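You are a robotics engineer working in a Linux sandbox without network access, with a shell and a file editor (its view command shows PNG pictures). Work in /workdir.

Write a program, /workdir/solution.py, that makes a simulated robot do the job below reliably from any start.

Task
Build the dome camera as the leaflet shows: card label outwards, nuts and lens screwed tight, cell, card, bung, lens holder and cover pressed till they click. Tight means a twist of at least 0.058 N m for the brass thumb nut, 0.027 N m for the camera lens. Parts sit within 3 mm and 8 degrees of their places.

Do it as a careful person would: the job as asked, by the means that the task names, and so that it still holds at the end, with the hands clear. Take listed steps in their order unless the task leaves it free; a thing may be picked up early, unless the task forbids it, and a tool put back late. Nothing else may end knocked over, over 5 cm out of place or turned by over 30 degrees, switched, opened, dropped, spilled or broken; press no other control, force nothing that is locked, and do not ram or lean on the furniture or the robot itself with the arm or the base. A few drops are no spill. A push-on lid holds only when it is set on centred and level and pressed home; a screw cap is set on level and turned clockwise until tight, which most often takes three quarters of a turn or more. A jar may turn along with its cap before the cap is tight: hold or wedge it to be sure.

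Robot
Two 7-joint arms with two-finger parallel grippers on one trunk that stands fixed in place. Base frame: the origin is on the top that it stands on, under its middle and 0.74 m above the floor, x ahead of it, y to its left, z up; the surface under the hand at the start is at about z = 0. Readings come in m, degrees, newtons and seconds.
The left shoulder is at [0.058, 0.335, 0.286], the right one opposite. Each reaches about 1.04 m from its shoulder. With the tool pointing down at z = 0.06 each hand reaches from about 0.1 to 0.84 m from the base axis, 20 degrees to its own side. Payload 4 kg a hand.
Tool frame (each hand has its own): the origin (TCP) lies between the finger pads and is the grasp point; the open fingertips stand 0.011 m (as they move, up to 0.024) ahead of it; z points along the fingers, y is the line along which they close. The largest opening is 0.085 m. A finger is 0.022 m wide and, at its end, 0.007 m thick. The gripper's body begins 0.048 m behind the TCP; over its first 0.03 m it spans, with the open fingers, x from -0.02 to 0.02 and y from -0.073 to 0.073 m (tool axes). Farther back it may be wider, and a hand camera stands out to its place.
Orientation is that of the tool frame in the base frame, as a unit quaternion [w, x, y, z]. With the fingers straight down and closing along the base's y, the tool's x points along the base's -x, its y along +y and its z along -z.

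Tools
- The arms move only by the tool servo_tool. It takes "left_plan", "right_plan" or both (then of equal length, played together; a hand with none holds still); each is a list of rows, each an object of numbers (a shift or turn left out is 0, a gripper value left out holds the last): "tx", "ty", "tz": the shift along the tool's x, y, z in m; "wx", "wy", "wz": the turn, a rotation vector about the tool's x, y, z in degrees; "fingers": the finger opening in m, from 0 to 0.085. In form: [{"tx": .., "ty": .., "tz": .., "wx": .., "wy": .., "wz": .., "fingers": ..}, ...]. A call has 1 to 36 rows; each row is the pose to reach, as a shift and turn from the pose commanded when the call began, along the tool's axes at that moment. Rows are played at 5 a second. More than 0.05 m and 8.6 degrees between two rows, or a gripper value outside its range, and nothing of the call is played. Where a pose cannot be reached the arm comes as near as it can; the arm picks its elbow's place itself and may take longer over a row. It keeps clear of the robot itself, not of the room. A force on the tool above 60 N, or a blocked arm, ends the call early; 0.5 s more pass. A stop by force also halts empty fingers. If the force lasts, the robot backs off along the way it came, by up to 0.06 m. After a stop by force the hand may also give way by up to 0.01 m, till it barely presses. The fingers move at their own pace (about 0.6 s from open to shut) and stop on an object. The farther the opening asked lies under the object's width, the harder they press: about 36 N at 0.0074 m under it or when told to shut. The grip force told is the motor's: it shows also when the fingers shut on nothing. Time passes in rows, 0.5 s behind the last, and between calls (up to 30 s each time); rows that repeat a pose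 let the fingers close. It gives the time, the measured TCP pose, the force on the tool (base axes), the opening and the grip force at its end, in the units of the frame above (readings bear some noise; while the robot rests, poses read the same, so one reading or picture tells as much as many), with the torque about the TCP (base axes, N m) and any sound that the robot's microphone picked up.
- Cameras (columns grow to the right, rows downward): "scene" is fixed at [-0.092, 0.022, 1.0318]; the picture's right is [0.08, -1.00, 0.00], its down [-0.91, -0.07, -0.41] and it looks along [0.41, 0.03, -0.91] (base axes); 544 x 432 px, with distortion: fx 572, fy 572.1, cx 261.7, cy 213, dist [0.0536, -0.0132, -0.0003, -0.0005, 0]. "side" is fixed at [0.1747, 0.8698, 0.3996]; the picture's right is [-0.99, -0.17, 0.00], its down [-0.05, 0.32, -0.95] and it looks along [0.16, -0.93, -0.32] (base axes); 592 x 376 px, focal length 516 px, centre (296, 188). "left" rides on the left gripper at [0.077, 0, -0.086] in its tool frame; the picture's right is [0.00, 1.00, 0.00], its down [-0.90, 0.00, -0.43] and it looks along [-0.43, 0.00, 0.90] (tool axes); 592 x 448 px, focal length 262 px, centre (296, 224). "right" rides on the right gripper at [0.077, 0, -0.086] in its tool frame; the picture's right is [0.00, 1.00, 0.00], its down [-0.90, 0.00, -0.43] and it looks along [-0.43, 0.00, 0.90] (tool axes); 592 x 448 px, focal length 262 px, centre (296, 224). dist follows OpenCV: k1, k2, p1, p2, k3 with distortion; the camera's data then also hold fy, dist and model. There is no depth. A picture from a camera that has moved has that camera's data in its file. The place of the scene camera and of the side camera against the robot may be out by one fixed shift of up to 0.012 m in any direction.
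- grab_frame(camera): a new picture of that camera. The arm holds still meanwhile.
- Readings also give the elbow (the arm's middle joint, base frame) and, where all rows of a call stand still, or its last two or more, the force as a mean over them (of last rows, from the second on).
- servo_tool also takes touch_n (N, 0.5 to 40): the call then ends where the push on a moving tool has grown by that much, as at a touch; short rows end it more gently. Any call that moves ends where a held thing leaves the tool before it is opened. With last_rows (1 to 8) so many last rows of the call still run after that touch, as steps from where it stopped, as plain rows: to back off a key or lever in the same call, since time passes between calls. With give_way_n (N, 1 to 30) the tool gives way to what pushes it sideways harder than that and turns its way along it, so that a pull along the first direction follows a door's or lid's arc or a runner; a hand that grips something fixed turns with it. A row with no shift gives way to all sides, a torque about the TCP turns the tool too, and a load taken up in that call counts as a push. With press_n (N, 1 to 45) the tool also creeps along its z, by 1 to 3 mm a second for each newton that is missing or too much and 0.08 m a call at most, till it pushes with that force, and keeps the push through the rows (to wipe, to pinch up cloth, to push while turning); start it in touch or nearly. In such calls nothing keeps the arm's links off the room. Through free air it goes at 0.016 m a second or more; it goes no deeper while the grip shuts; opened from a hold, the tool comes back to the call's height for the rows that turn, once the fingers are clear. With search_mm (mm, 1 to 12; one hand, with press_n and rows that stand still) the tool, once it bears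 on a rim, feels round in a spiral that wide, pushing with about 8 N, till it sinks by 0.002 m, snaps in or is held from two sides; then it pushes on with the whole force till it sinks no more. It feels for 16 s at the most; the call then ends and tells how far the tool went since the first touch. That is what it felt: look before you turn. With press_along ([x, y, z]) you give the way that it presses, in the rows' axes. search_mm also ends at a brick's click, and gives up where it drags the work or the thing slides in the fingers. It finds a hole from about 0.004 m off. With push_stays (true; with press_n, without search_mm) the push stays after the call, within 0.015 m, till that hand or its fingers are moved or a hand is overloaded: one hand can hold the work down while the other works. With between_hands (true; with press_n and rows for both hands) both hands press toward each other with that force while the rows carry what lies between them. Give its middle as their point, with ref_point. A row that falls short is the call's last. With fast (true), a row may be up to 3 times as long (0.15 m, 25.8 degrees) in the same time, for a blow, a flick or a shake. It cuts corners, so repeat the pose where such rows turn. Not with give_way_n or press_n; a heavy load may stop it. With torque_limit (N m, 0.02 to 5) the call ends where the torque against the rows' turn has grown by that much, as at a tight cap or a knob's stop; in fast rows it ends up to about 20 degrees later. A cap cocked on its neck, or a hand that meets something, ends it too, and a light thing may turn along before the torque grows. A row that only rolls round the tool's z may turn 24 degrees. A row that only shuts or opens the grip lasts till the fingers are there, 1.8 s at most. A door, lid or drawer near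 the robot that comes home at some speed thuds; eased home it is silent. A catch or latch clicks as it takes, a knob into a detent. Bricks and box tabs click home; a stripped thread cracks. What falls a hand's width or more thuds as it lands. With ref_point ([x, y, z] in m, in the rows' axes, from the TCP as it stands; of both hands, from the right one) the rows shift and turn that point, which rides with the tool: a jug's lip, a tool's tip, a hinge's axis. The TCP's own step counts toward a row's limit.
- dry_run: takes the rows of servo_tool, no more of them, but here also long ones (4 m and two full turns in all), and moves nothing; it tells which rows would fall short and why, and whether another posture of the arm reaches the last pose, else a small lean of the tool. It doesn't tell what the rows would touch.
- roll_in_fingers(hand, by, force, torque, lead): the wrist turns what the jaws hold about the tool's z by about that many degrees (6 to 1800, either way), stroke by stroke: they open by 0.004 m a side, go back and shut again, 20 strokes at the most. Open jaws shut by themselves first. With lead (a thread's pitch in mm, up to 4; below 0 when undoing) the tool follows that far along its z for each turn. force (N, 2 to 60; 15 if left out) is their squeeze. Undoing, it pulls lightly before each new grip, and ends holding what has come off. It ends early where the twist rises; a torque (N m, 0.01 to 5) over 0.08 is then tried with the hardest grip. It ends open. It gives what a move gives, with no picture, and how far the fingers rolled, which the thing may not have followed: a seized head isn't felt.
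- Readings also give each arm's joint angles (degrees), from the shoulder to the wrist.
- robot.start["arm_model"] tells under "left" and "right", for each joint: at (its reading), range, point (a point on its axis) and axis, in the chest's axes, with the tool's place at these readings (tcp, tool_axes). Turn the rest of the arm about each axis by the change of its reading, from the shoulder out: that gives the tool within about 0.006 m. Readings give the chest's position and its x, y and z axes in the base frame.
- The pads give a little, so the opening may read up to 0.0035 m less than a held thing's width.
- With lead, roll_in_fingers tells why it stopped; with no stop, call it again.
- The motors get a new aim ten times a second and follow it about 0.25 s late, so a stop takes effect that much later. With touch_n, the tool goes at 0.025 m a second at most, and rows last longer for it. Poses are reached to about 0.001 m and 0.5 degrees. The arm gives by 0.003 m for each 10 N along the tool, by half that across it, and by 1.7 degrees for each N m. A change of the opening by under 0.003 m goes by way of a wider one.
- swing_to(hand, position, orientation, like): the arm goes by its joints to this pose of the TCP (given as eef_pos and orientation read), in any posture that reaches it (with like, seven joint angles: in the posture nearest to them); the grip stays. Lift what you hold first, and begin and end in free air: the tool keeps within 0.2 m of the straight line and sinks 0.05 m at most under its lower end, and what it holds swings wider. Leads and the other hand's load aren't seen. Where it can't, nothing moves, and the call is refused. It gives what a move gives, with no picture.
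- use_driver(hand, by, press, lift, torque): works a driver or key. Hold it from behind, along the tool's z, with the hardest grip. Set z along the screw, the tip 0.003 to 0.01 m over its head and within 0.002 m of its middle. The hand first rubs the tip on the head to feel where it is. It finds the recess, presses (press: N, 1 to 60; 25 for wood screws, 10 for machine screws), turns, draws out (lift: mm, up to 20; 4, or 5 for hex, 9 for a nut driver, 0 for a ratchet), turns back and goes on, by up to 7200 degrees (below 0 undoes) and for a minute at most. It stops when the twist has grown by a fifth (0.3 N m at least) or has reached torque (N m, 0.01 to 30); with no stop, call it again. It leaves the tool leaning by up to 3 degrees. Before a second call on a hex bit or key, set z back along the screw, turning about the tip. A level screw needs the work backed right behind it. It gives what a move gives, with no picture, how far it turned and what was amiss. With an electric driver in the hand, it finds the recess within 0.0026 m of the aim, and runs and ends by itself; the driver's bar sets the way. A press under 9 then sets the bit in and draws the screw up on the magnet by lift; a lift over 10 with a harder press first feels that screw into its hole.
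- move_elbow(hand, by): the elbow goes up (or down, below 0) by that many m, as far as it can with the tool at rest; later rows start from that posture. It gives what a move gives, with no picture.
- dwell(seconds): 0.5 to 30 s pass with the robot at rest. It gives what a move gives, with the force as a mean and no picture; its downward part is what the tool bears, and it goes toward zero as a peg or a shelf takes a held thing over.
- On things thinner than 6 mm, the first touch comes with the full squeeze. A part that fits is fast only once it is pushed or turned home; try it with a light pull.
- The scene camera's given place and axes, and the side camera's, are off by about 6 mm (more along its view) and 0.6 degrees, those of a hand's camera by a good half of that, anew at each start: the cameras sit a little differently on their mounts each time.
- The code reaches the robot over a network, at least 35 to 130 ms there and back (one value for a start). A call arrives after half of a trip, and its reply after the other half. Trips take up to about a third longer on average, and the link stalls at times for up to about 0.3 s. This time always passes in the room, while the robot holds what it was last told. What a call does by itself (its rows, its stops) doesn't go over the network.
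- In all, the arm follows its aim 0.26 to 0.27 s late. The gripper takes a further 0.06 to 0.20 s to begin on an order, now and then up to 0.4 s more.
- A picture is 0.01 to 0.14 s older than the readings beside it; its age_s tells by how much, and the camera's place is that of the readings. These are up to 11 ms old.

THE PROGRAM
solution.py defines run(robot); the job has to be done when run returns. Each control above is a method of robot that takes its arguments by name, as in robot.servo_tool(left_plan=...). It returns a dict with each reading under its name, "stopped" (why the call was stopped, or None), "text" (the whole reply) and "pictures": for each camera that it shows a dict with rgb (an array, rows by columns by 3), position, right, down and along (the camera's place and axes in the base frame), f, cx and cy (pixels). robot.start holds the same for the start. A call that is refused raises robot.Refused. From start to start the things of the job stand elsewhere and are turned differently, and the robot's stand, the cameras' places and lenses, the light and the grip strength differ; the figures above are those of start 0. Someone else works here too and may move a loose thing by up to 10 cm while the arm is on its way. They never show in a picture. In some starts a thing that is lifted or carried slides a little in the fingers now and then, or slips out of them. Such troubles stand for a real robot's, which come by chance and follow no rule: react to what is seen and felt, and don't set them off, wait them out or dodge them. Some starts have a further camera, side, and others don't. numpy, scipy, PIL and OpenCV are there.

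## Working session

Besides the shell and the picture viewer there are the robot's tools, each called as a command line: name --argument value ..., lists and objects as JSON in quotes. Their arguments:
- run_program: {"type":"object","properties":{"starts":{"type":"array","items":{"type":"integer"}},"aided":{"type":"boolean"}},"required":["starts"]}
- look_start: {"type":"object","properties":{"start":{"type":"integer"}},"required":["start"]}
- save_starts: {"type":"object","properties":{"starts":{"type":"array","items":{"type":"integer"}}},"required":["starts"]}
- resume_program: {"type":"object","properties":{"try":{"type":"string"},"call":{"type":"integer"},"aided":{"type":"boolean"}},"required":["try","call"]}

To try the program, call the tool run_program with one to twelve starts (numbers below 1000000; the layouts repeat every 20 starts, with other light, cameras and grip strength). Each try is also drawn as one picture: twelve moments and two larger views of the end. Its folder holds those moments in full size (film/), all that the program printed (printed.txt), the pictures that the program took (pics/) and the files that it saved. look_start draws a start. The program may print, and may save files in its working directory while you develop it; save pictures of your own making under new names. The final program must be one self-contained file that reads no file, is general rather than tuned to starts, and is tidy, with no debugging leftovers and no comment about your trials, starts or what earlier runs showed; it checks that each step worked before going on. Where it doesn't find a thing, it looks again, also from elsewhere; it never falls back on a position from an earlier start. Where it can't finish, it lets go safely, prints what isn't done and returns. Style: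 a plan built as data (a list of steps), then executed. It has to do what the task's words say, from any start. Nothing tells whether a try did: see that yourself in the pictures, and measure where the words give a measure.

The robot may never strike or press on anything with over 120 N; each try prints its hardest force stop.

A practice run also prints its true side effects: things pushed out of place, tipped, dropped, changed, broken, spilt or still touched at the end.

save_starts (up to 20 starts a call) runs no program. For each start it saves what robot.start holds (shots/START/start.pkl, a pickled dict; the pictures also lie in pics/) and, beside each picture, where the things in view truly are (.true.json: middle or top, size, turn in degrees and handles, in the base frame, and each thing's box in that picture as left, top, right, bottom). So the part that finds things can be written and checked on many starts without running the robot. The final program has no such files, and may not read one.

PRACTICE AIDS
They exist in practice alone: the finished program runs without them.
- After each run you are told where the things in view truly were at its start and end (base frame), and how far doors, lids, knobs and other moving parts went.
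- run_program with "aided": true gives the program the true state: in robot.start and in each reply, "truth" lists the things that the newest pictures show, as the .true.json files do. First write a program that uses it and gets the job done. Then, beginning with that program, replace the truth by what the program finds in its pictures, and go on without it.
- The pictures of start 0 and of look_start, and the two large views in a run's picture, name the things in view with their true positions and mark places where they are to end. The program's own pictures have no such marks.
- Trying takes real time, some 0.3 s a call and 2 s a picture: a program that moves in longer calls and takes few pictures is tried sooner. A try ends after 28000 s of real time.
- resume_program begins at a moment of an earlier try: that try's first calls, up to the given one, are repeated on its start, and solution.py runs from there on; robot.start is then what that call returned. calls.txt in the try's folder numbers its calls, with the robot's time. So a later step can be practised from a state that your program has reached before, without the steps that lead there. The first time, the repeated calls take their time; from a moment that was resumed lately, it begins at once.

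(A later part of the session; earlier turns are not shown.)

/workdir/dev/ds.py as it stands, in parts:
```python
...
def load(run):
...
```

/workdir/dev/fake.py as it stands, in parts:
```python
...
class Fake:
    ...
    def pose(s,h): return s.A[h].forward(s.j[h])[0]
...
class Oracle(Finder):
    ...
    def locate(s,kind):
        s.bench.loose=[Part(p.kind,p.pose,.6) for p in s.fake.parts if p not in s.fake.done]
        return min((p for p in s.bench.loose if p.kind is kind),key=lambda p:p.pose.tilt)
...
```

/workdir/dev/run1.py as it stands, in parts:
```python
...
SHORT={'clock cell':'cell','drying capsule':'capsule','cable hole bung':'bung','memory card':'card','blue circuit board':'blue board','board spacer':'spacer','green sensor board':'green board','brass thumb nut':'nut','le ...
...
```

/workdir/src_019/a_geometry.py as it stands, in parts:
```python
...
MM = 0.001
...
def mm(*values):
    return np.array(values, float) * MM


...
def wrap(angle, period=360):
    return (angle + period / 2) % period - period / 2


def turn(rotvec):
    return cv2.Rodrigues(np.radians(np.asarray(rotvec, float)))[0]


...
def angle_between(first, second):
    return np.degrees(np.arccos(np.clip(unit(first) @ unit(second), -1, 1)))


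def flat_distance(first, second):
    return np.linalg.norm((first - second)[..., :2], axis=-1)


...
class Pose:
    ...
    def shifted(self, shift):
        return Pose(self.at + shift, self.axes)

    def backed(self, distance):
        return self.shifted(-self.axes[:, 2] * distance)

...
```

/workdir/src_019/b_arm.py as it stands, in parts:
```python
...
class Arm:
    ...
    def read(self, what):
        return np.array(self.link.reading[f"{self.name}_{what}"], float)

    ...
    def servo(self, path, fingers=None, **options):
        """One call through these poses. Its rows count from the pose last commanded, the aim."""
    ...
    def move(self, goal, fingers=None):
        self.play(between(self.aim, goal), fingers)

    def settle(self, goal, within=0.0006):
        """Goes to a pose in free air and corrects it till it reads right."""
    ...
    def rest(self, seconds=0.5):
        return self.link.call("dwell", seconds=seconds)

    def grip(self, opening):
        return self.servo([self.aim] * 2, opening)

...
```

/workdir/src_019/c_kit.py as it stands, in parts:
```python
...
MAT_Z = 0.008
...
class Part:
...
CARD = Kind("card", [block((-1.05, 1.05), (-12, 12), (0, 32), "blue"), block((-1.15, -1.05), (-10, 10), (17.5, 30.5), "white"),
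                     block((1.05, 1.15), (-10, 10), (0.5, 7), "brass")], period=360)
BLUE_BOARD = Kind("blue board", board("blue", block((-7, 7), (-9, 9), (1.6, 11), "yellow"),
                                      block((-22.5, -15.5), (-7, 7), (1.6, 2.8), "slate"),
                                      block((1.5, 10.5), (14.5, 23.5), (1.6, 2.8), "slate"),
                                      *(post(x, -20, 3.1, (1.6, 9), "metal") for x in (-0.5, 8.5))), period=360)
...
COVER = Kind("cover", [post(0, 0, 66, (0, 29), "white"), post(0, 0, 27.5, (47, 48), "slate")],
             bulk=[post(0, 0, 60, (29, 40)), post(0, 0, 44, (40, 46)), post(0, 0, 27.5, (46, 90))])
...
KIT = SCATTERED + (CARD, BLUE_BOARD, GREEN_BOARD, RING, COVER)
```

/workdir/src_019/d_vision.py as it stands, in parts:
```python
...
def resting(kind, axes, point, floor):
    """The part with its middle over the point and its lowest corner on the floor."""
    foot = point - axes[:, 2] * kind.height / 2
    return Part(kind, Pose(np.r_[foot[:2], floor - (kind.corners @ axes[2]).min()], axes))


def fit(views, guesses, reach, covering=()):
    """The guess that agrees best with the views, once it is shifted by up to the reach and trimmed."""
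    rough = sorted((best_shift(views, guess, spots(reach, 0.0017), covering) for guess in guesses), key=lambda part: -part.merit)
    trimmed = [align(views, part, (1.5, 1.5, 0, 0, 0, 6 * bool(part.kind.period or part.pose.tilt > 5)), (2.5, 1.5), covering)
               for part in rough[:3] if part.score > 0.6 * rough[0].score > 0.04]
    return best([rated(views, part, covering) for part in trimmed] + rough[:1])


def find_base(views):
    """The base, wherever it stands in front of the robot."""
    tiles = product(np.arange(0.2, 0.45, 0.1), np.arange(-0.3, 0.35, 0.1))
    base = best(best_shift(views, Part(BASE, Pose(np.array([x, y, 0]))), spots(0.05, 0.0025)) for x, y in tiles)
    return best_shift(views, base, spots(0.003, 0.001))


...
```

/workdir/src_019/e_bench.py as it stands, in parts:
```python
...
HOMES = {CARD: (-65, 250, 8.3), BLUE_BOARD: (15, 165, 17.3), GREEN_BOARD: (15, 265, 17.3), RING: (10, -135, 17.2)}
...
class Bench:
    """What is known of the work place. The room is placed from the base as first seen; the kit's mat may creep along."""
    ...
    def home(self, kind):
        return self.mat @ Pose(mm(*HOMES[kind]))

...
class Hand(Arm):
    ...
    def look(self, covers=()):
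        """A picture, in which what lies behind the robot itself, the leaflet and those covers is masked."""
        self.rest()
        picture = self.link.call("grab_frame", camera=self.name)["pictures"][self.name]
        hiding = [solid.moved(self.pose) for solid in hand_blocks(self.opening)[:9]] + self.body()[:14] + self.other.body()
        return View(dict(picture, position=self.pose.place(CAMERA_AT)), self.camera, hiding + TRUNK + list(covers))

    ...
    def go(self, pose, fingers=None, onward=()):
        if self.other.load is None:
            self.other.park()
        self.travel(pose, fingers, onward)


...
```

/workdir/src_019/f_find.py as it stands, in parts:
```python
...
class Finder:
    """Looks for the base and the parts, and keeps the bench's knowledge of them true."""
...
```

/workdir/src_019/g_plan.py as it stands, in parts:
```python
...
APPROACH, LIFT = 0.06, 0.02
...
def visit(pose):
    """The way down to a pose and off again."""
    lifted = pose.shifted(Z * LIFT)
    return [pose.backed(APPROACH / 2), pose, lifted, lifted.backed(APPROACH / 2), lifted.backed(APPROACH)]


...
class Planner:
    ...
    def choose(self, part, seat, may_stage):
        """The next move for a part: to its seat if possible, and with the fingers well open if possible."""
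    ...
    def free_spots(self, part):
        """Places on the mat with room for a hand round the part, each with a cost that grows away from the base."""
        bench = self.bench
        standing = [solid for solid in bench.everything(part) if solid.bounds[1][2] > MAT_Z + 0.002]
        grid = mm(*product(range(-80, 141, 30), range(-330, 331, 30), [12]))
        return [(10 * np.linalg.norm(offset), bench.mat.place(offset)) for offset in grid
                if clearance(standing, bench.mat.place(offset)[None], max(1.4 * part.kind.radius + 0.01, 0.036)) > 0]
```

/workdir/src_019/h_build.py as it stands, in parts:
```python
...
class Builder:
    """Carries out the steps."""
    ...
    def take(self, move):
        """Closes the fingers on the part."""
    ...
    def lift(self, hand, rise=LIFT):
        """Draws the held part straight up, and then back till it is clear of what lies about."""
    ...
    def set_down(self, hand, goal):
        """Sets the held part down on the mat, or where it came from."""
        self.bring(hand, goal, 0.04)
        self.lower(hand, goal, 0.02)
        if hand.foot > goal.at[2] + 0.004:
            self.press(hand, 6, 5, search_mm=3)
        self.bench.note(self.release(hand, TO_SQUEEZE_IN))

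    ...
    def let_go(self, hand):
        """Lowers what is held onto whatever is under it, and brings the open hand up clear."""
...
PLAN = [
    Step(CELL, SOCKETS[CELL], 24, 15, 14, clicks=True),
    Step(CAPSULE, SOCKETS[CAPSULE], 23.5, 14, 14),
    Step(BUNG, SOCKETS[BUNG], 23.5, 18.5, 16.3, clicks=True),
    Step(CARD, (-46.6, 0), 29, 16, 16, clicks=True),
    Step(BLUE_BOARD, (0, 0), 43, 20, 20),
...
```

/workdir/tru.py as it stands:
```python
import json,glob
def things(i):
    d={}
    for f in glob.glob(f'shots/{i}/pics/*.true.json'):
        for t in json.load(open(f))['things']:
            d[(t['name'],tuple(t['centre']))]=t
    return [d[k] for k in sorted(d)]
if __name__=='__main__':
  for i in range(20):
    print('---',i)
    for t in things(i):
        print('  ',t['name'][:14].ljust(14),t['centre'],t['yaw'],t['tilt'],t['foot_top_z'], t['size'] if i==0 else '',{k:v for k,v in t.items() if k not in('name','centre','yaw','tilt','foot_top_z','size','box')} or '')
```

```bash
cd /workdir && grep -h DEVIATES runs/019_start*/log.txt | sed -E 's/ +/ /g' | python -c "
import sys,re,numpy as np
L=[]
for l in sys.stdin:
    a=[np.array(x.replace('.',' ').split(),float) for x in re.findall(r'\[([^\]]*)\]',l)]
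    L.append((np.abs(a[1]-a[2]).max(),l.strip()))
L.sort(reverse=True)
print(len(L))
for d,l in L[:25]: print(int(d),l)
"; grep -h "hardest" runs/019_start*/printed.txt | head -3; cat dev/fake.py | head -120
```

```text
33
23 # DEVIATES 14 from [ 69. 29. -16. 137. 33. 37. 6.] expected [ 11. 36. -29. 130. 3. 37. 140.] got [ -1. 44. -48. 130. 22. 40. 117.]
19 # DEVIATES 8 from [ 6. 22. 8. 139. -56. 34. 142.] expected [ 53. 12. 30. 138. -22. 23. 34.] got [ 68. 14. 49. 138. -33. 25. 45.]
19 # DEVIATES 10 from [ 33. 35. 30. 132. 6. 31. -130.] expected [-30. 27. 18. 130. -32. 44. -16.] got [-45. 27. -1. 129. -22. 41. -28.]
18 # DEVIATES 17 from [-90. 34. -6. 130. -18. 38. 160.] expected [-42. 30. 9. 130. 4. 39. 17.] got [-28. 32. 27. 130. -9. 40. 32.]
17 # DEVIATES 8 from [ 28. 20. -4. 129. 3. 32. 145.] expected [ 70. 20. 17. 127. 22. 39. 62.] got [ 83. 22. 34. 128. 12. 37. 73.]
17 # DEVIATES 11 from [-41. 29. 1. 133. -27. 35. -24.] expected [ 22. 33. 15. 131. 20. 34. -147.] got [ 33. 36. 30. 132. 6. 31. -130.]
16 # DEVIATES 11 from [-35. 30. -4. 133. -34. 35. 152.] expected [ 28. 29. 13. 126. 12. 40. 34.] got [ 40. 31. 29. 127. 1. 40. 46.]
15 # DEVIATES 7 from [ 10. 22. 4. 138. -59. 31. 138.] expected [ 54. 13. 27. 137. -27. 22. 42.] got [ 66. 15. 42. 137. -36. 24. 52.]
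15 # DEVIATES 14 from [-98. 36. -21. 128. -7. 37. 145.] expected [-41. 30. -5. 132. 24. 37. 15.] got [-30. 29. 10. 133. 13. 35. 28.]
15 # DEVIATES 10 from [ 37. 19. -10. 131. 7. 30. 127.] expected [ 78. 27. 10. 117. 18. 54. 38.] got [ 90. 29. 25. 117. 11. 52. 46.]
15 # DEVIATES 10 from [ 37. 19. -10. 131. 6. 30. 130.] expected [ 79. 27. 11. 117. 18. 53. 39.] got [ 90. 28. 26. 118. 10. 51. 48.]
14 # DEVIATES 7 from [ 33. 21. -4. 126. 3. 33. 141.] expected [ 69. 21. 16. 125. 18. 38. 71.] got [ 80. 22. 30. 125. 10. 36. 80.]
13 # DEVIATES 7 from [ 57. 61. -18. 58. 10. 93. -12.] expected [ 54. 37. -18. 105. 16. 41. -21.] got [ 46. 39. -31. 106. 29. 43. -32.]
13 # DEVIATES 10 from [ 38. 19. -9. 130. 6. 31. 128.] expected [ 79. 28. 12. 116. 18. 54. 40.] got [ 89. 29. 25. 116. 11. 52. 48.]
12 # DEVIATES 8 from [ 14. 13. -43. 139. 11. 32. 84.] expected [ 61. 32. -23. 116. 22. 67. 2.] got [ 69. 31. -11. 116. 18. 65. 8.]
12 # DEVIATES 4 from [ -25. 76. 73. 131. -50. 91. -123.] expected [ -19. 58. 91. 128. -28. 100. -130.] got [ -21. 47. 80. 128. -28. 93. -142.]
12 # DEVIATES 10 from [ 88. -5. 55. 142. -2. 42. -84.] expected [ 66. 18. 46. 131. -20. 55. 2.] got [ 56. 16. 34. 131. -16. 53. -3.]
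12 # DEVIATES 10 from [ 87. 35. 35. 118. 5. 44. 61.] expected [ 19. 22. 16. 138. -63. 35. 143.] got [ 10. 22. 4. 138. -59. 31. 138.]
11 # DEVIATES 9 from [ 80. 31. 26. 134. 2. 39. -147.] expected [ 77. -4. 46. 141. -5. 42. -80.] got [ 88. -5. 55. 142. -2. 42. -84.]
11 # DEVIATES 2 from [ -3. 11. 21. 121. -5. 49. 87.] expected [-18. 17. 19. 124. -15. 43. 119.] got [-26. 17. 8. 124. -11. 42. 114.]
11 # DEVIATES 19 from [ -16. 49. 32. 132. -38. 60. -156.] expected [ 39. 7. 11. 137. 11. 48. -148.] got [ 48. 6. 22. 138. 9. 47. -146.]
11 # DEVIATES 15 from [-42. -0. -22. 67. -1. 113. 142.] expected [-24. 34. -27. 127. 35. 46. -1.] got [-16. 32. -16. 127. 27. 43. 8.]
11 # DEVIATES 11 from [ 33. 17. 11. 131. -6. 32. 42.] expected [ 68. 22. 10. 131. -32. 43. -32.] got [ 77. 23. 21. 131. -36. 45. -27.]
10 # DEVIATES 9 from [ 7. 11. 53. 135. -14. 39. -78.] expected [ 29. -4. 52. 69. 4. 113. -82.] got [ 19. -3. 45. 70. 3. 113. -80.]
10 # DEVIATES 3 from [ -6. 3. 52. 142. -5. 36. 108.] expected [ 10. -15. 30. 139. 9. 54. 59.] got [ 0. -13. 23. 139. 6. 53. 64.]
import sys,glob,pickle,os,time,traceback
os.environ['OMP_NUM_THREADS']=os.environ['OPENBLAS_NUM_THREADS']='1'
os.chdir('/workdir');sys.path.insert(0,'/workdir')
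for f in sorted(glob.glob('/workdir/src/*.py')): exec(compile(open(f).read(),f,'exec'),globals())
cv2.setNumThreads(1);np.set_printoptions(precision=4,suppress=True,linewidth=170)
from tru import things
SHORT={'clock cell':CELL,'drying capsule':CAPSULE,'cable hole bung':BUNG,'memory card':CARD,'blue circuit board':BLUE_BOARD,'board spacer':SPACER,'green sensor board':GREEN_BOARD,'brass thumb nut':NUT,'lens holder':HOLDER,'night lamp ring':RING,'camera lens':LENS,'lens collar':COLLAR,'dome cover':COVER}
def colour(p):
    if p=='table': return np.array([55,90,125.])
    if not p or p=='mat': return np.array([125,125,125.])
    v,r,b=PAINTS[p][0];c=np.exp([r,0,b]);return c/c.max()*133*np.exp(v)-8
def render(cam,solids):
    u,v=np.meshgrid(np.arange(592)-295.5,np.arange(448)-223.5);D=np.dstack([u/262.5,v/262.5,np.ones_like(u)]).astype(np.float32)
    zb=np.full(u.shape,9.,np.float32);im=np.zeros(u.shape+(3,),np.float32)+90
    for s in solids:
        c=cam.local(s.corners()*1.0)
        if c[:,2].max()<.01: continue
        x0,y0,x1,y1=0,0,592,448
        if c[:,2].min()>.01:
            px=c[:,:2]/c[:,2:]*262.5+[296,224];m=2+.04*np.ptp(px,axis=0).max();x0,y0=np.clip(px.min(0)-m,0,[592,448]).astype(int);x1,y1=np.clip(px.max(0)+m,0,[592,448]).astype(int)
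            if x1<=x0 or y1<=y0: continue
        o=s.pose.local(cam.at).astype(np.float32);d=D[y0:y1,x0:x1]@(cam.axes.T@s.pose.axes).astype(np.float32)+np.float32(1e-9);h=s.half.astype(np.float32)
        a,b=(-h-o)/d,(h-o)/d;lo,hi=np.minimum(a,b),np.maximum(a,b)
        def cyl(r):
            A=d[...,0]**2+d[...,1]**2;B=d[...,0]*o[0]+d[...,1]*o[1];q=B*B-A*(o[0]**2+o[1]**2-r*r);w=np.sqrt(np.maximum(q,0));return np.where(q>0,(-B-w)/A,9),np.where(q>0,(-B+w)/A,-9)
        if s.round:
            c0,c1=cyl(h[0]);t0,t1=np.maximum(c0,lo[...,2]),np.minimum(c1,hi[...,2]);up=np.where(c0<lo[...,2],abs(s.pose.axes[2,2]),.6*(1-abs(s.pose.axes[2,2])))
            if s.bore: b0,b1=cyl(s.bore);i=(t0>b0)&(t0<b1);t0=np.where(i,b1,t0);up=np.where(i,-.5,up)
        else: t0,t1=lo.max(2),hi.min(2);up=np.abs(s.pose.axes[2])[lo.argmax(2)]
        hit=(t0<t1)&(t0>.01)&(t0<zb[y0:y1,x0:x1]);zb[y0:y1,x0:x1][hit]=t0[hit];im[y0:y1,x0:x1][hit]=colour(s.paint)*np.exp(.6*(up[hit,None]-1))
    return np.clip(cv2.GaussianBlur(im,(0,0),.7)+np.random.randn(448,592,3).astype(np.float32)*1.5,0,255).astype(np.uint8)
class Fake:
    class Refused(Exception): pass
    def __init__(s,i,mishaps=()):
        s.start=pickle.load(open(f'shots/{i}/start.pkl','rb'));s.t=0;s.pics=0;s.mishaps=list(mishaps);s.rng=np.random.default_rng(i);s.verbose=False;s.hits=set()
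        l=Link(s);s.A={h:Arm(l,h,list) for h in('left','right')};s.j={h:a.joints for h,a in s.A.items()};s.cmd={h:a.pose for h,a in s.A.items()};s.op={h:.085 for h in s.A};s.held={h:None for h in s.A}
        T=things(i);r=[t for t in T if t['name'].startswith('night')][0]['centre'];s.B=Bench();s.B.set_base(Pose(np.array([r[0]-.01,r[1]+.135,0])));b=s.b=s.B.base.at;s.parts=[]
        for t in T:
            k=SHORT.get(t['name'])
            if k is None or k in HOMES: continue
            c=np.array(t['centre']);rel=c-b-mm(35,0,0);out=0 if abs(rel[0])/.15>abs(rel[1])/.38 else 1;yaw=heading(np.eye(3)[out]*np.sign(rel[out]))+s.rng.uniform(-15,15)
            ax=turn(Z*yaw)@turn(Y*t['tilt'])@turn(Z*(t['yaw']-yaw if k is HOLDER else 0));z=t['foot_top_z'][0];s.parts.append(resting(k,ax,c,0.008 if z>.006 else 0))
        s.parts+=[Part(k,Pose(b+mm(*h))) for k,h in HOMES.items()]
        if not any(p.kind is COVER for p in s.parts): s.parts.append(Part(COVER,Pose(b+mm(*((175,-312) if i in(3,10,13,19) else (100,-295)),8))))
        for k in SCATTERED:
            while sum(p.kind is k for p in s.parts)<k.count: print('  (made up',k.name,')');s.parts.append(Part(k,Pose(b+mm(-90,-330+25*len(s.parts)%200,8))))
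        s.done=[];s.start=dict(s.start,**s.reply())
    def pose(s,h): return s.A[h].forward(s.j[h])[0]
    def reply(s,**k):
        r=dict(stopped=None,text='',time=s.t,**{} );r.update(k)
        for h in s.A:
            p=s.pose(h);r.update({h+'_eef_pos':p.at.tolist(),h+'_orientation':np.roll(Rotation.from_matrix(p.axes).as_quat(),1).tolist(),h+'_opening':s.op[h],h+'_joint angles':s.j[h].tolist(),h+'_wrist_force':[0,0,0],h+'_torque':[0,0,0],h+'_finger_force':0})
        return r
    def say(s,*a): print('  t%4.0f'%s.t,*a,flush=True)
    def step_of(s,p):
        return next((st for st in PLAN if st.kind is p.kind and flat_distance(p.pose.at,s.b+st.seat.at)<.004),None)
    def support(s,p):
        st=s.step_of(p)
        if st: return p.pose.at[2]-st.rest*MM
        if s.B.at_home(p): return p.pose.at[2]-HOMES[p.kind][2]*MM
        return p.pose.place(p.kind.corners)[:,2].min()-s.B.floors(p.kind,p.middle)[0]
    def to(s,h,pose):
        j=s.A[h].solve(pose,s.j[h])
        if j is None or np.any(np.abs(j)>[175,126,175,145,175,117,175]): s.say('!! IK FAIL',h,pose.at,s.j[h].round(),j);return False
        s.j[h]=j;s.carry(h);return True
    def carry(s,h):
        if s.held[h]: s.held[h][0].pose=s.pose(h)@s.held[h][1]
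        own=s.held[h][0] if s.held[h] else None;pts=s.pose(h).place(hand_points(s.op[h])[::2]);o='left' if h=='right' else 'right'
        for name,sol in [('fixture',s.B.everything()),('other arm',s.A[o].body(s.j[o]))]+[(p.kind.name,p.solids()) for p in s.parts if p is not own]:
            g=clearance(sol,pts)
            if g<-.0008 and not(name=='card' and s.held[o]) and (name,int(s.t/10)) not in s.hits: s.hits.add((name,int(s.t/10)));s.say('!! HIT',h,name,round(g*1e3,1),s.pose(h).at)
    def fingers(s,h,w):
        o='left' if h=='right' else 'right'
        if s.held[h] and w>s.op[h]:
            p=s.held[h][0];s.held[h]=None;gap=s.support(p);st=s.step_of(p)
            if s.held[o]: s.say('HANDED',p.middle-s.b)
            elif st: e=p.pose.at-s.b-st.seat.at;p.pose=Pose(s.b+st.seat.at,p.pose.axes);s.done.append(p);s.say('FIT',p.kind.name,h,'err',(e*1e3).round(1),'yaw %.0f tilt %.0f'%(wrap(p.pose.yaw),p.pose.tilt))
            else:
                s.say('SET',p.kind.name,'tilt %.0f drop %.1f'%(p.pose.tilt,gap*1e3),'tool tilt %.0f'%(180-s.pose(h).tilt),(p.middle-s.b))
                if not s.B.at_home(p): p.pose=resting(p.kind,turn(Z*p.pose.yaw) if p.pose.tilt<25 else p.pose.axes,p.middle,s.B.floors(p.kind,p.middle)[0]).pose
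        if s.held[h]: return
        if w<s.op[h]:
            for p in s.parts:
                g=GRIPS[p.kind];q=s.pose(h).local(p.pose.place(np.linspace(*g.band,21)[:,None]*Z*MM));gw=g.width*MM
                if p.kind is CARD and abs(p.pose.axes[:,1]@s.pose(h).axes[:,1])>.7: gw=.024
                inside=(np.abs(q[:,0])<.011)&(np.abs(q[:,1])<s.op[h]/2)&(q[:,2]<tip_reach(gw))&(q[:,2]>-.02)
                if inside.any() and w<gw<s.op[h]:
                    rel=s.pose(h).inverse()@p.pose;s.say('GRIP',p.kind.name,h,'bear %.1f'%(inside.mean()*np.ptp(g.band)),'dy %.1f'%(q[10,1]*1e3),'tool tilt %.0f'%(180-s.pose(h).tilt),'part tilt %.0f'%p.pose.tilt);rel.at[1]-=q[10,1];s.held[h]=p,rel;w=gw;break
        s.op[h]=w;s.carry(h)
    def servo_tool(s,left_plan=None,right_plan=None,touch_n=None,press_n=None,search_mm=None,press_along=None,torque_limit=None):
        h='left' if left_plan is not None else 'right';rows=left_plan if left_plan is not None else right_plan;c=s.cmd[h];out={}
        if not 1<=len(rows)<=36: raise s.Refused('rows %d'%len(rows))
        P=[c@Pose(np.array([r[k] for k in ROW_KEYS[:3]]),turn([r[k] for k in ROW_KEYS[3:]])) for r in rows]
        for a,b in zip([c]+P,P):
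            if np.linalg.norm(a.at-b.at)>.05 or np.linalg.norm(rotvec_of(a.axes.T@b.axes))>8.6: raise s.Refused('too long')
        s.t+=.6
        for a,b,r in zip([c]+P,P,rows):
            s.t+=max(.2,np.linalg.norm(a.at-b.at)/.025*bool(touch_n))
            if 'fingers' in r: s.fingers(h,r['fingers'])
            if touch_n==1.5 and b.place(hand_points(s.op[h]))[:,2].min()<s.B.floors(NUT,b.at)[0]: out['stopped']='touch';break
            if s.held[h] and touch_n and b.at[2]<a.at[2]:
                gap=s.support(Part(s.held[h][0].kind,b@s.held[h][1]))
                gap=min(gap,b.place(hand_points(s.op[h]))[:,2].min()-.008) if s.held[h][0].kind not in HOMES and not s.step_of(s.held[h][0]) and s.B.floors(NUT,b.at)[0]>0 else gap
                if gap<0: b=b.shifted(-Z*gap);out['stopped']='touch'
            if not s.to(h,b): s.cmd[h]=s.pose(h);return s.reply()
            s.cmd[h]=b
            if out: break
            if s.held[h] and b.at[2]>a.at[2] and s.mishaps and s.mishaps[0]==('slip',s.held[h][0].kind.name):
                s.mishaps.pop(0);p=s.held[h][0];s.held[h]=None;s.op[h]=0.;pt=p.middle+mm(12,9,0);pt=s.free(p) if p.kind not in SCATTERED else pt;p.pose=resting(p.kind,turn(Z*s.rng.uniform(0,360))@turn(Y*90*(not p.kind.large)*s.rng.choice([1,-1])),pt,s.B.floors(p.kind,pt)[0]).pose;s.say('~~ slips',p.kind.name);out['stopped']='the held thing left the tool';break
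        if s.mishaps and s.mishaps[0][0]=='move':
            for p in s.parts:
                if p.kind.name==s.mishaps[0][1] and p not in s.done and flat_distance(p.middle,s.pose(h).at)<.01 and s.pose(h).at[2]<.075:
                    s.mishaps.pop(0)
                    for _ in range(99):
                        pt=p.middle+turn(Z*s.rng.uniform(0,360))@X*.07
                        if clearance([q for o in s.parts for q in o.solids()]+[q for q in s.B.everything() if q.bounds[1][2]>.009],pt[None],.025)>0: break
                    p.pose=resting(p.kind,p.pose.axes,pt,s.B.floors(p.kind,pt)[0]).pose;s.say('~~ moved',p.kind.name);break
        if press_n and s.held[h]:
            st=s.step_of(s.held[h][0])
            if st and st.clicks and press_n>5: out['heard']='snap'
```

```bash
cd /workdir && sed -n 120,200p dev/fake.py; cat dev/fakedev.py; ls dev; python - <<'E'
import pickle
s=pickle.load(open('shots/0/start.pkl','rb'));print(s.keys())
import json,glob
print(json.load(open(glob.glob('shots/0/pics/*scene.true.json')[0])))
E
```

```text
            if st and st.clicks and press_n>5: out['heard']='snap'
        return s.reply(**out)
    def free(s,p):
        for r in np.linspace(.03,.2,400):
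            pt=p.middle*[1,1,0]+turn(Z*s.rng.uniform(0,360))@X*r+Z*.012
            if clearance([q for o in s.parts if o is not p for q in o.solids()]+[q for q in s.B.everything() if q.bounds[1][2]>.009],pt[None],p.kind.radius*1.4+.015)>0: return pt
    def swing_to(s,hand,position,orientation,like):
        j=np.array(like);j0=s.j[hand];s.t+=np.abs(j-j0).max()/20+1
        for q in np.linspace(j0,j,10): s.j[hand]=q;s.carry(hand)
        s.cmd[hand]=s.pose(hand);return s.reply()
    def dwell(s,seconds): s.t+=seconds;return s.reply()
    def roll_in_fingers(s,hand,by,force,torque,lead):
        s.t+=190;w=s.op[hand];s.to(hand,s.pose(hand).shifted(-Z*(.004 if lead>.6 else .0021)));s.cmd[hand]=s.pose(hand);s.fingers(hand,w+.008);return s.reply(stopped='the twist at the wrist rose to the torque asked for',**{'fingers rolled':2000})
    def grab_frame(s,camera):
        s.pics+=1;cam=s.pose(camera)@Pose(CAMERA_AT,turn(rotvec_of(CAMERA_AXES)));fx=[replace(q,paint='table' if i==0 else 'white' if i in(1,2,6) else 'mat') for i,q in enumerate(s.B.fixtures)]
        sol=fx[:3]+fx[5:]+s.B.built()+[replace(q,paint=q.paint or ('white' if q.half[0]>.03 else 'slate' if q.half[0]>.01 else 'metal')) for p in s.parts for q in p.solids()]+[replace(q,paint='black').moved(s.pose(camera)) for q in hand_blocks(s.op[camera])[:6]]
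        s.last=render(cam,sol);return dict(text='',pictures={camera:dict(rgb=s.last,position=cam.at,right=cam.axes[:,0],down=cam.axes[:,1],along=cam.axes[:,2],f=262.5,cx=296.,cy=224.)})
class Oracle(Finder):
    def survey(s):
        b=s.bench;f=s.fake;b.set_base(Pose(f.b));b.loose=[Part(p.kind,p.pose,.6) for p in f.parts]
        for hand in s.hands: hand.splay=np.degrees(np.arcsin(np.clip((f.b[1]*hand.side+0.065)/0.28,0,0.85)))
        for hand in s.hands: hand.park()
    def locate(s,kind):
        s.bench.loose=[Part(p.kind,p.pose,.6) for p in s.fake.parts if p not in s.fake.done]
        return min((p for p in s.bench.loose if p.kind is kind),key=lambda p:p.pose.tilt)
    def follow_base(s,*a): pass
    def shift_of(s,*a): return np.zeros(3)
    def confirm(s,*a): pass
    def search(s,*a): pass
if __name__=='__main__':
    mode=sys.argv[1];mis=[tuple(a.split(':')) for a in sys.argv[2:] if ':' in a]
    if mode=='plan': Finder=Oracle;Hand.look=lambda *a:None
    for i in [int(a) for a in sys.argv[2:] if ':' not in a]:
        f=Fake(i,mis);Oracle.fake=f;t0=time.time();print('=== layout',i,f.b,flush=True)
        try: run(f)
        except Exception: traceback.print_exc(file=sys.stdout)
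        print('--- done',len(f.done),'sim %.0f cpu %.0f pics %d'%(f.t,time.time()-t0,f.pics),flush=True)
# runs the built solution.py (with dev wrapper) on the stand-in robot: fakedev.py LAYOUT [STOP_AT] [mishaps]
import sys,os,importlib.util
sys.path.insert(0,'/workdir/dev')
from fake import *
f=Fake(int(sys.argv[1]),[tuple(a.split(':')) for a in sys.argv[3:]])
os.makedirs('/tmp/fd',exist_ok=True);os.chdir('/tmp/fd')
spec=importlib.util.spec_from_file_location('sol','/workdir/solution.py');m=importlib.util.module_from_spec(spec);sys.modules['sol']=m;spec.loader.exec_module(m)
if len(sys.argv)>2: m.STOP_AT=int(sys.argv[2])
m.run(f);print(f.t)
b1.py
b2.py
c1.py
c2.py
c3.py
c4.py
c5.py
c6.py
cv0.py
drop.py
ds.py
e1.py
e2.py
e3.py
e4.py
e5.py
e6.py
e7.py
e8.py
f1.py
fake.py
fakedev.py
fit0.py
g1.py
g2.py
ins.py
lib0.py
mont.py
rec.py
run1.py
sc.py
see.py
slide.py
t1.py
t10.py
t11.py
t12.py
t2.py
t3.py
t4.py
t5.py
t6.py
t7.py
t8.py
t9.py
tab.py
v1.py
v2.py
vx.py
dict_keys(['stopped', 'text', 'time', 'left_eef_pos', 'left_orientation', 'left_wrist_force', 'left_torque', 'left_opening', 'left_finger_force', 'left_joint angles', 'left_elbow', 'right_eef_pos', 'right_orientation', 'right_wrist_force', 'right_torque', 'right_opening', 'right_finger_force', 'right_joint angles', 'right_elbow', 'chest position', 'chest axes', 'pictures', 'arm_model'])
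{'time_s': 0.0, 'things': [{'name': 'drying capsule', 'centre': [0.152, -0.025, 0.012], 'size': [0.013, 0.013, 0.024], 'yaw': -26.0, 'tilt': 0, 'foot_top_z': [0.0, 0.024], 'box': [295, 317, 303, 327]}, {'name': 'blue circuit board', 'centre': [0.335, 0.195, 0.023], 'size': [0.056, 0.056, 0.011], 'yaw': -90.0, 'tilt': 0, 'foot_top_z': [0.017, 0.028], 'box': [172, 206, 204, 234]}, {'name': 'green sensor board', 'centre': [0.335, 0.295, 0.02], 'size': [0.056, 0.056, 0.006], 'yaw': -90.0, 'tilt': 0, 'foot_top_z': [0.017, 0.023], 'box': [119, 203, 152, 231]}, {'name': 'board spacer', 'centre': [0.387, 0.356, 0.015], 'size': [0.012, 0.012, 0.012], 'yaw': 143.0, 'tilt': 0, 'foot_top_z': [0.008, 0.021], 'box': [106, 187, 113, 196]}, {'name': 'board spacer', 'centre': [0.483, 0.034, 0.014], 'size': [0.012, 0.012, 0.012], 'yaw': -149.0, 'tilt': 0, 'foot_top_z': [0.008, 0.02], 'box': [273, 154, 279, 162]}, {'name': 'board spacer', 'centre': [0.481, -0.001, 0.014], 'size': [0.012, 0.012, 0.012], 'yaw': 56.0, 'tilt': 0, 'foot_top_z': [0.008, 0.02], 'box': [291, 156, 296, 164]}, {'name': 'night lamp ring', 'centre': [0.33, -0.105, 0.02], 'size': [0.05, 0.05, 0.006], 'yaw': -90.0, 'tilt': 0, 'foot_top_z': [0.017, 0.023], 'box': [332, 219, 358, 244]}, {'name': 'lens collar', 'centre': [0.128, 0.046, 0.009], 'size': [0.031, 0.031, 0.018], 'yaw': 12.0, 'tilt': 0, 'foot_top_z': [0.0, 0.018], 'box': [249, 324, 267, 344]}, {'name': 'clock cell', 'centre': [0.466, 0.127, 0.021], 'size': [0.014, 0.014, 0.026], 'yaw': 159.0, 'tilt': 0, 'foot_top_z': [0.008, 0.035], 'box': [225, 155, 233, 168]}, {'name': 'memory card', 'centre': [0.255, 0.28, 0.024], 'size': [0.024, 0.002, 0.032], 'yaw': -90.0, 'tilt': 0, 'foot_top_z': [0.008, 0.04], 'box': [128, 252, 144, 257]}, {'name': 'cable hole bung', 'centre':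 [0.472, 0.275, 0.018], 'size': [0.019, 0.019, 0.019], 'yaw': -4.0, 'tilt': 0, 'foot_top_z': [0.008, 0.027], 'box': [151, 149, 162, 160]}, {'name': 'brass thumb nut', 'centre': [0.446, -0.02, 0.013], 'size': [0.014, 0.013, 0.01], 'yaw': -64.0, 'tilt': 0, 'foot_top_z': [0.008, 0.018], 'box': [298, 172, 305, 180]}, {'name': 'brass thumb nut', 'centre': [0.091, -0.207, 0.005], 'size': [0.014, 0.013, 0.01], 'yaw': 52.0, 'tilt': 0, 'foot_top_z': [0.0, 0.01], 'box': [398, 361, 408, 370]}, {'name': 'brass thumb nut', 'centre': [0.518, -0.205, 0.005], 'size': [0.014, 0.013, 0.01], 'yaw': 149.0, 'tilt': 0, 'foot_top_z': [0.0, 0.01], 'box': [390, 148, 398, 156]}, {'name': 'lens holder', 'centre': [0.262, -0.342, 0.018], 'size': [0.02, 0.02, 0.02], 'yaw': 60.0, 'tilt': 0, 'foot_top_z': [0.008, 0.028], 'box': [466, 266, 483, 282]}, {'name': 'camera lens', 'centre': [0.153, -0.317, 0.011], 'size': [0.02, 0.02, 0.021], 'yaw': -138.0, 'tilt': 0, 'foot_top_z': [0.0, 0.021], 'box': [459, 326, 472, 340]}]}
```

```bash
cd /workdir && cat > dev/x1.py <<'E'

def experiment(R, PLAN):
    note = R.note; B = Builder(R); bench = B.bench; F = B.finder
    plan = list(PLAN); del PLAN[:]
    Finder.survey = lambda s: None; Builder.withdraw = lambda s: None
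    F.find_base()
    K = {k.name: k for k in KIT}
    bench.loose = [Part(k, bench.home(k)) for k in HOMES]
    for t in R.start.get('truth') or []:
        k = K.get(SHORT.get(t['name']))
        if k and k not in HOMES and not any(p.kind is k and flat_distance(p.middle, np.array(t['centre'])) < .01 for p in bench.loose):
            bench.loose.append(resting(k, np.eye(3), np.array(t['centre']), t['foot_top_z'][0]))
    if not any(p.kind is COVER for p in bench.loose): bench.loose.append(Part(COVER, Pose(bench.base.at + mm(110, -300, 8))))
    Bench.missing = lambda s: []
    def tr(name):
        return [(t['centre'], t['tilt'], t['yaw']) for t in getattr(R, 'truth', []) if SHORT.get(t['name']) == name]
    def variants(move, names):
        hand, part, w = move.hand, move.part, move.hold.width
        hand.go(move.grasp.backed(APPROACH), w + .012, visit(move.grasp))
        for name in names:
            note('VARIANT', name)
            hand.move(move.grasp.backed(.02), w + .012)
            v = hand.look(); seen = fit([v], [part], .006); part = seen
            grasp = seen.pose @ move.hold.pose
            if abs(wrap(grasp.yaw - move.grasp.yaw)) > 90: grasp = seen.pose @ Pose(np.zeros(3), turn(Z * 180)) @ move.hold.pose
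            note('seen', seen.score, seen.middle, tr(part.kind.name))
            if seen.score < .15 or angle_between(grasp.axes[:, 1], move.grasp.axes[:, 1]) > 30: break
            hand.settle(grasp.backed(.005)); hand.settle(grasp.backed(.001))
            hand.grip(w + (.003 if 'gentle' in name else .004))
            hand.servo([hand.aim.backed(-d * MM) for d in np.arange(.5, 4.1, .5)], touch_n=1.5)
            f = float(name.split('press')[1][:2]) if 'press' in name else 0
            opt = dict(press_n=f) if f else {}
            if f: hand.servo([hand.aim] * 8, **opt)
            if 'gentle' in name:
                hand.servo([hand.aim] * 3, w - .001, **opt)
                if 'up' not in name:
                    hand.servo([hand.aim] * 3, w - .0042); hand.grip(0)
            else: hand.servo([hand.aim] * 3, 0, **opt)
            z = hand.pose.at[2]
            if abs(hand.opening - w) < .004:
                hand.aim = hand.pose
                hand.servo([hand.aim.shifted(Z * .008)] * 2)
                if 'up' in name: hand.servo([hand.aim] * 3, w - .0042); hand.grip(0)
                hand.rest(); hand.look(); note('RESULT', name, 'op %.1f' % (hand.opening * 1e3), tr(part.kind.name))
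                hand.servo([hand.aim.shifted(-Z * d * MM) for d in range(2, 12, 2)], touch_n=2)
                hand.servo([hand.aim] * 4, press_n=1)
                hand.aim = hand.pose.backed(.001); hand.move(Pose(hand.aim.at, hand.aim.axes), w + .004)
            else:
                note('RESULT', name, 'FAILED op %.1f' % (hand.opening * 1e3))
                hand.aim = hand.pose; hand.move(hand.aim.backed(.003), hand.opening + .004)
            hand.aim = hand.pose
            hand.move(hand.aim.backed(.015))
        hand.move(hand.aim.backed(.04))
    names = ['gentle', 'press05', 'gentle press05', 'gentle up', 'press12', 'plain', 'gentle press10 up']
    which = round(R.start['left_eef_pos'][0] * 1e4) % 2 if 'WHICH' not in globals() else WHICH
    def board(kind):
        part = F.locate(kind)
        m = B.planner.choose(part, plan[4].seat, True); B.take(m); B.lift(m.hand)
        spot = min(B.planner.free_spots(part), key=lambda c: c[0])[1]
        B.set_down(m.hand, Pose(np.r_[spot[:2], MAT_Z], part.pose.axes))
        part = F.locate(kind)
        variants(B.planner.choose(part, plan[4].seat, True), names)
    def card():
        part = F.locate(CARD); part.pose = Pose(part.pose.at, turn(Z * 3))
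        m = B.planner.choose(part, plan[3].seat, True); B.take(m); hand = m.hand
        note('GIVE WAY'); hand.rest(); hand.servo([hand.aim] * 6, give_way_n=1); hand.aim = hand.pose; hand.rest()
        for _ in range(3):
            tz = hand.read('torque')[2]
            if abs(tz) > .06: hand.move(Pose(hand.aim.at, turn(Z * np.sign(tz) * 1.0) @ hand.aim.axes)); hand.rest()
        B.lift(hand)
        spot = min(B.planner.free_spots(part), key=lambda c: c[0])[1]
        yaw = hand.aim.yaw
        goal = Pose(np.r_[spot[:2], .046], turn(Y * 35) @ hand.aim.axes)
        hand.go(goal.shifted(Z * .04)); hand.move(goal); hand.load = None; hand.grip(.04); hand.move(hand.aim.backed(.05))
        hand.look(); t = tr('card'); note('card lies', t)
        bench.loose.append(resting(CARD, turn(Y * 90), np.array(t[0][0]) if t else spot, MAT_Z))
        part = F.locate(CARD)
        m = B.planner.choose(part, plan[3].seat, True)
        variants(m, names)
    for job in (lambda: board(BLUE_BOARD), card):
        try: job()
        except Exception:
            note(_tb.format_exc()); print(_tb.format_exc()[-400:])
            for h in B.hands: B.let_go(h)
E
./build dev/rec.py dev/run1.py dev/x1.py && sed -i 's/press_along=None,torque_limit=None)/press_along=None,torque_limit=None,give_way_n=None)/' dev/fake.py && time python dev/fakedev.py 0 2>&1 | tail -40; grep -E "^# (VAR|RES|seen|TROUB|Trace)" /tmp/fd/log.txt | head -40
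```

```text
2092 solution.py
  t  69 GRIP blue board right bear 1.6 dy 0.0 tool tilt 0 part tilt 0
  t  76 !! HIT right fixture -1.8 [0.2701 0.15   0.0261]
  t  79 SET blue board tilt 0 drop 0.0 tool tilt 0 [-0.0499  0.1201  0.0135]
  t  97 GRIP blue board right bear 1.6 dy -0.0 tool tilt 0 part tilt 0
  t 106 SET blue board tilt 0 drop 0.0 tool tilt 0 [-0.0499  0.1201  0.0135]
  t 115 GRIP blue board right bear 1.6 dy -0.0 tool tilt 0 part tilt 0
  t 121 SET blue board tilt 0 drop 0.0 tool tilt 0 [-0.0499  0.1201  0.0135]
  t 130 GRIP blue board right bear 1.6 dy -0.0 tool tilt 0 part tilt 0
  t 138 SET blue board tilt 0 drop 0.0 tool tilt 0 [-0.0499  0.1201  0.0135]
  t 146 GRIP blue board right bear 1.6 dy -0.0 tool tilt 0 part tilt 0
  t 154 SET blue board tilt 0 drop 0.0 tool tilt 0 [-0.0499  0.1201  0.0135]
  t 163 GRIP blue board right bear 1.6 dy -0.0 tool tilt 0 part tilt 0
  t 169 SET blue board tilt 0 drop 0.0 tool tilt 0 [-0.0499  0.1201  0.0135]
  t 176 GRIP blue board right bear 1.6 dy -0.0 tool tilt 0 part tilt 0
  t 182 SET blue board tilt 0 drop 0.0 tool tilt 0 [-0.0499  0.1201  0.0135]
  t 191 GRIP blue board right bear 1.6 dy -0.0 tool tilt 0 part tilt 0
  t 200 SET blue board tilt 0 drop 0.0 tool tilt 0 [-0.0499  0.1201  0.0135]
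  t 228 GRIP card right bear 12.2 dy 0.2 tool tilt 0 part tilt 0
  t 238 SET card tilt 35 drop 1.0 tool tilt 35 [ 0.0838 -0.0595  0.0228]
  t 259 GRIP card right bear 15.2 dy -0.2 tool tilt 34 part tilt 35
  t 267 SET card tilt 35 drop -0.0 tool tilt 34 [ 0.084  -0.0595  0.0217]
  t 277 GRIP card right bear 15.2 dy -0.3 tool tilt 34 part tilt 35
  t 283 SET card tilt 35 drop -0.0 tool tilt 34 [ 0.0842 -0.0595  0.0217]
  t 293 GRIP card right bear 15.2 dy -0.3 tool tilt 34 part tilt 35
  t 301 SET card tilt 35 drop -0.0 tool tilt 34 [ 0.0844 -0.0595  0.0217]
  t 309 GRIP card right bear 15.2 dy -0.1 tool tilt 34 part tilt 35
  t 317 SET card tilt 35 drop -0.0 tool tilt 34 [ 0.0845 -0.0595  0.0217]
  t 327 GRIP card right bear 15.2 dy -0.0 tool tilt 34 part tilt 35
  t 333 SET card tilt 35 drop -0.0 tool tilt 34 [ 0.0845 -0.0595  0.0217]
  t 340 GRIP card right bear 15.2 dy -0.0 tool tilt 34 part tilt 35
  t 346 SET card tilt 35 drop -0.0 tool tilt 34 [ 0.0845 -0.0595  0.0217]
  t 356 GRIP card right bear 15.2 dy -0.0 tool tilt 34 part tilt 35
  t 365 SET card tilt 35 drop -0.0 tool tilt 34 [ 0.0845 -0.0595  0.0217]
The dome camera is built.
366.1919508611587
# VARIANT gentle
# seen 0.8304833723749043 [0.2701 0.1501 0.0135] []
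# RESULT gentle op 56.0 []
# VARIANT press05
# seen 0.8335496545339484 [0.2701 0.1501 0.0135] []
# RESULT press05 op 56.0 []
# VARIANT gentle press05
# seen 0.8340714366367284 [0.2701 0.1501 0.0135] []
# RESULT gentle press05 op 56.0 []
# VARIANT gentle up
# seen 0.8317346805436912 [0.2701 0.1501 0.0135] []
# RESULT gentle up op 56.0 []
# VARIANT press12
# seen 0.8336361052134272 [0.2701 0.1501 0.0135] []
# RESULT press12 op 56.0 []
# VARIANT plain
# seen 0.8333995122485777 [0.2701 0.1501 0.0135] []
# RESULT plain op 56.0 []
# VARIANT gentle press10 up
# seen 0.832069277875243 [0.2701 0.1501 0.0135] []
# RESULT gentle press10 up op 56.0 []
# VARIANT gentle
# seen 0.8276013802647714 [ 0.4037 -0.0297  0.0213] []
# RESULT gentle op 2.1 []
# VARIANT press05
# seen 0.8625292764972922 [ 0.404  -0.0296  0.0213] []
# RESULT press05 op 2.1 []
# VARIANT gentle press05
# seen 0.872116937372242 [ 0.4042 -0.0297  0.0213] []
# RESULT gentle press05 op 2.1 []
# VARIANT gentle up
# seen 0.8569857162493797 [ 0.4042 -0.0297  0.0213] []
# RESULT gentle up op 2.1 []
# VARIANT press12
# seen 0.8559543449758533 [ 0.4042 -0.0297  0.0213] []
# RESULT press12 op 2.1 []
# VARIANT plain
# seen 0.8615751564565706 [ 0.4042 -0.0297  0.0213] []
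# RESULT plain op 2.1 []
# VARIANT gentle press10 up
real	1m0.937s
user	0m56.485s
sys	0m1.034s
```

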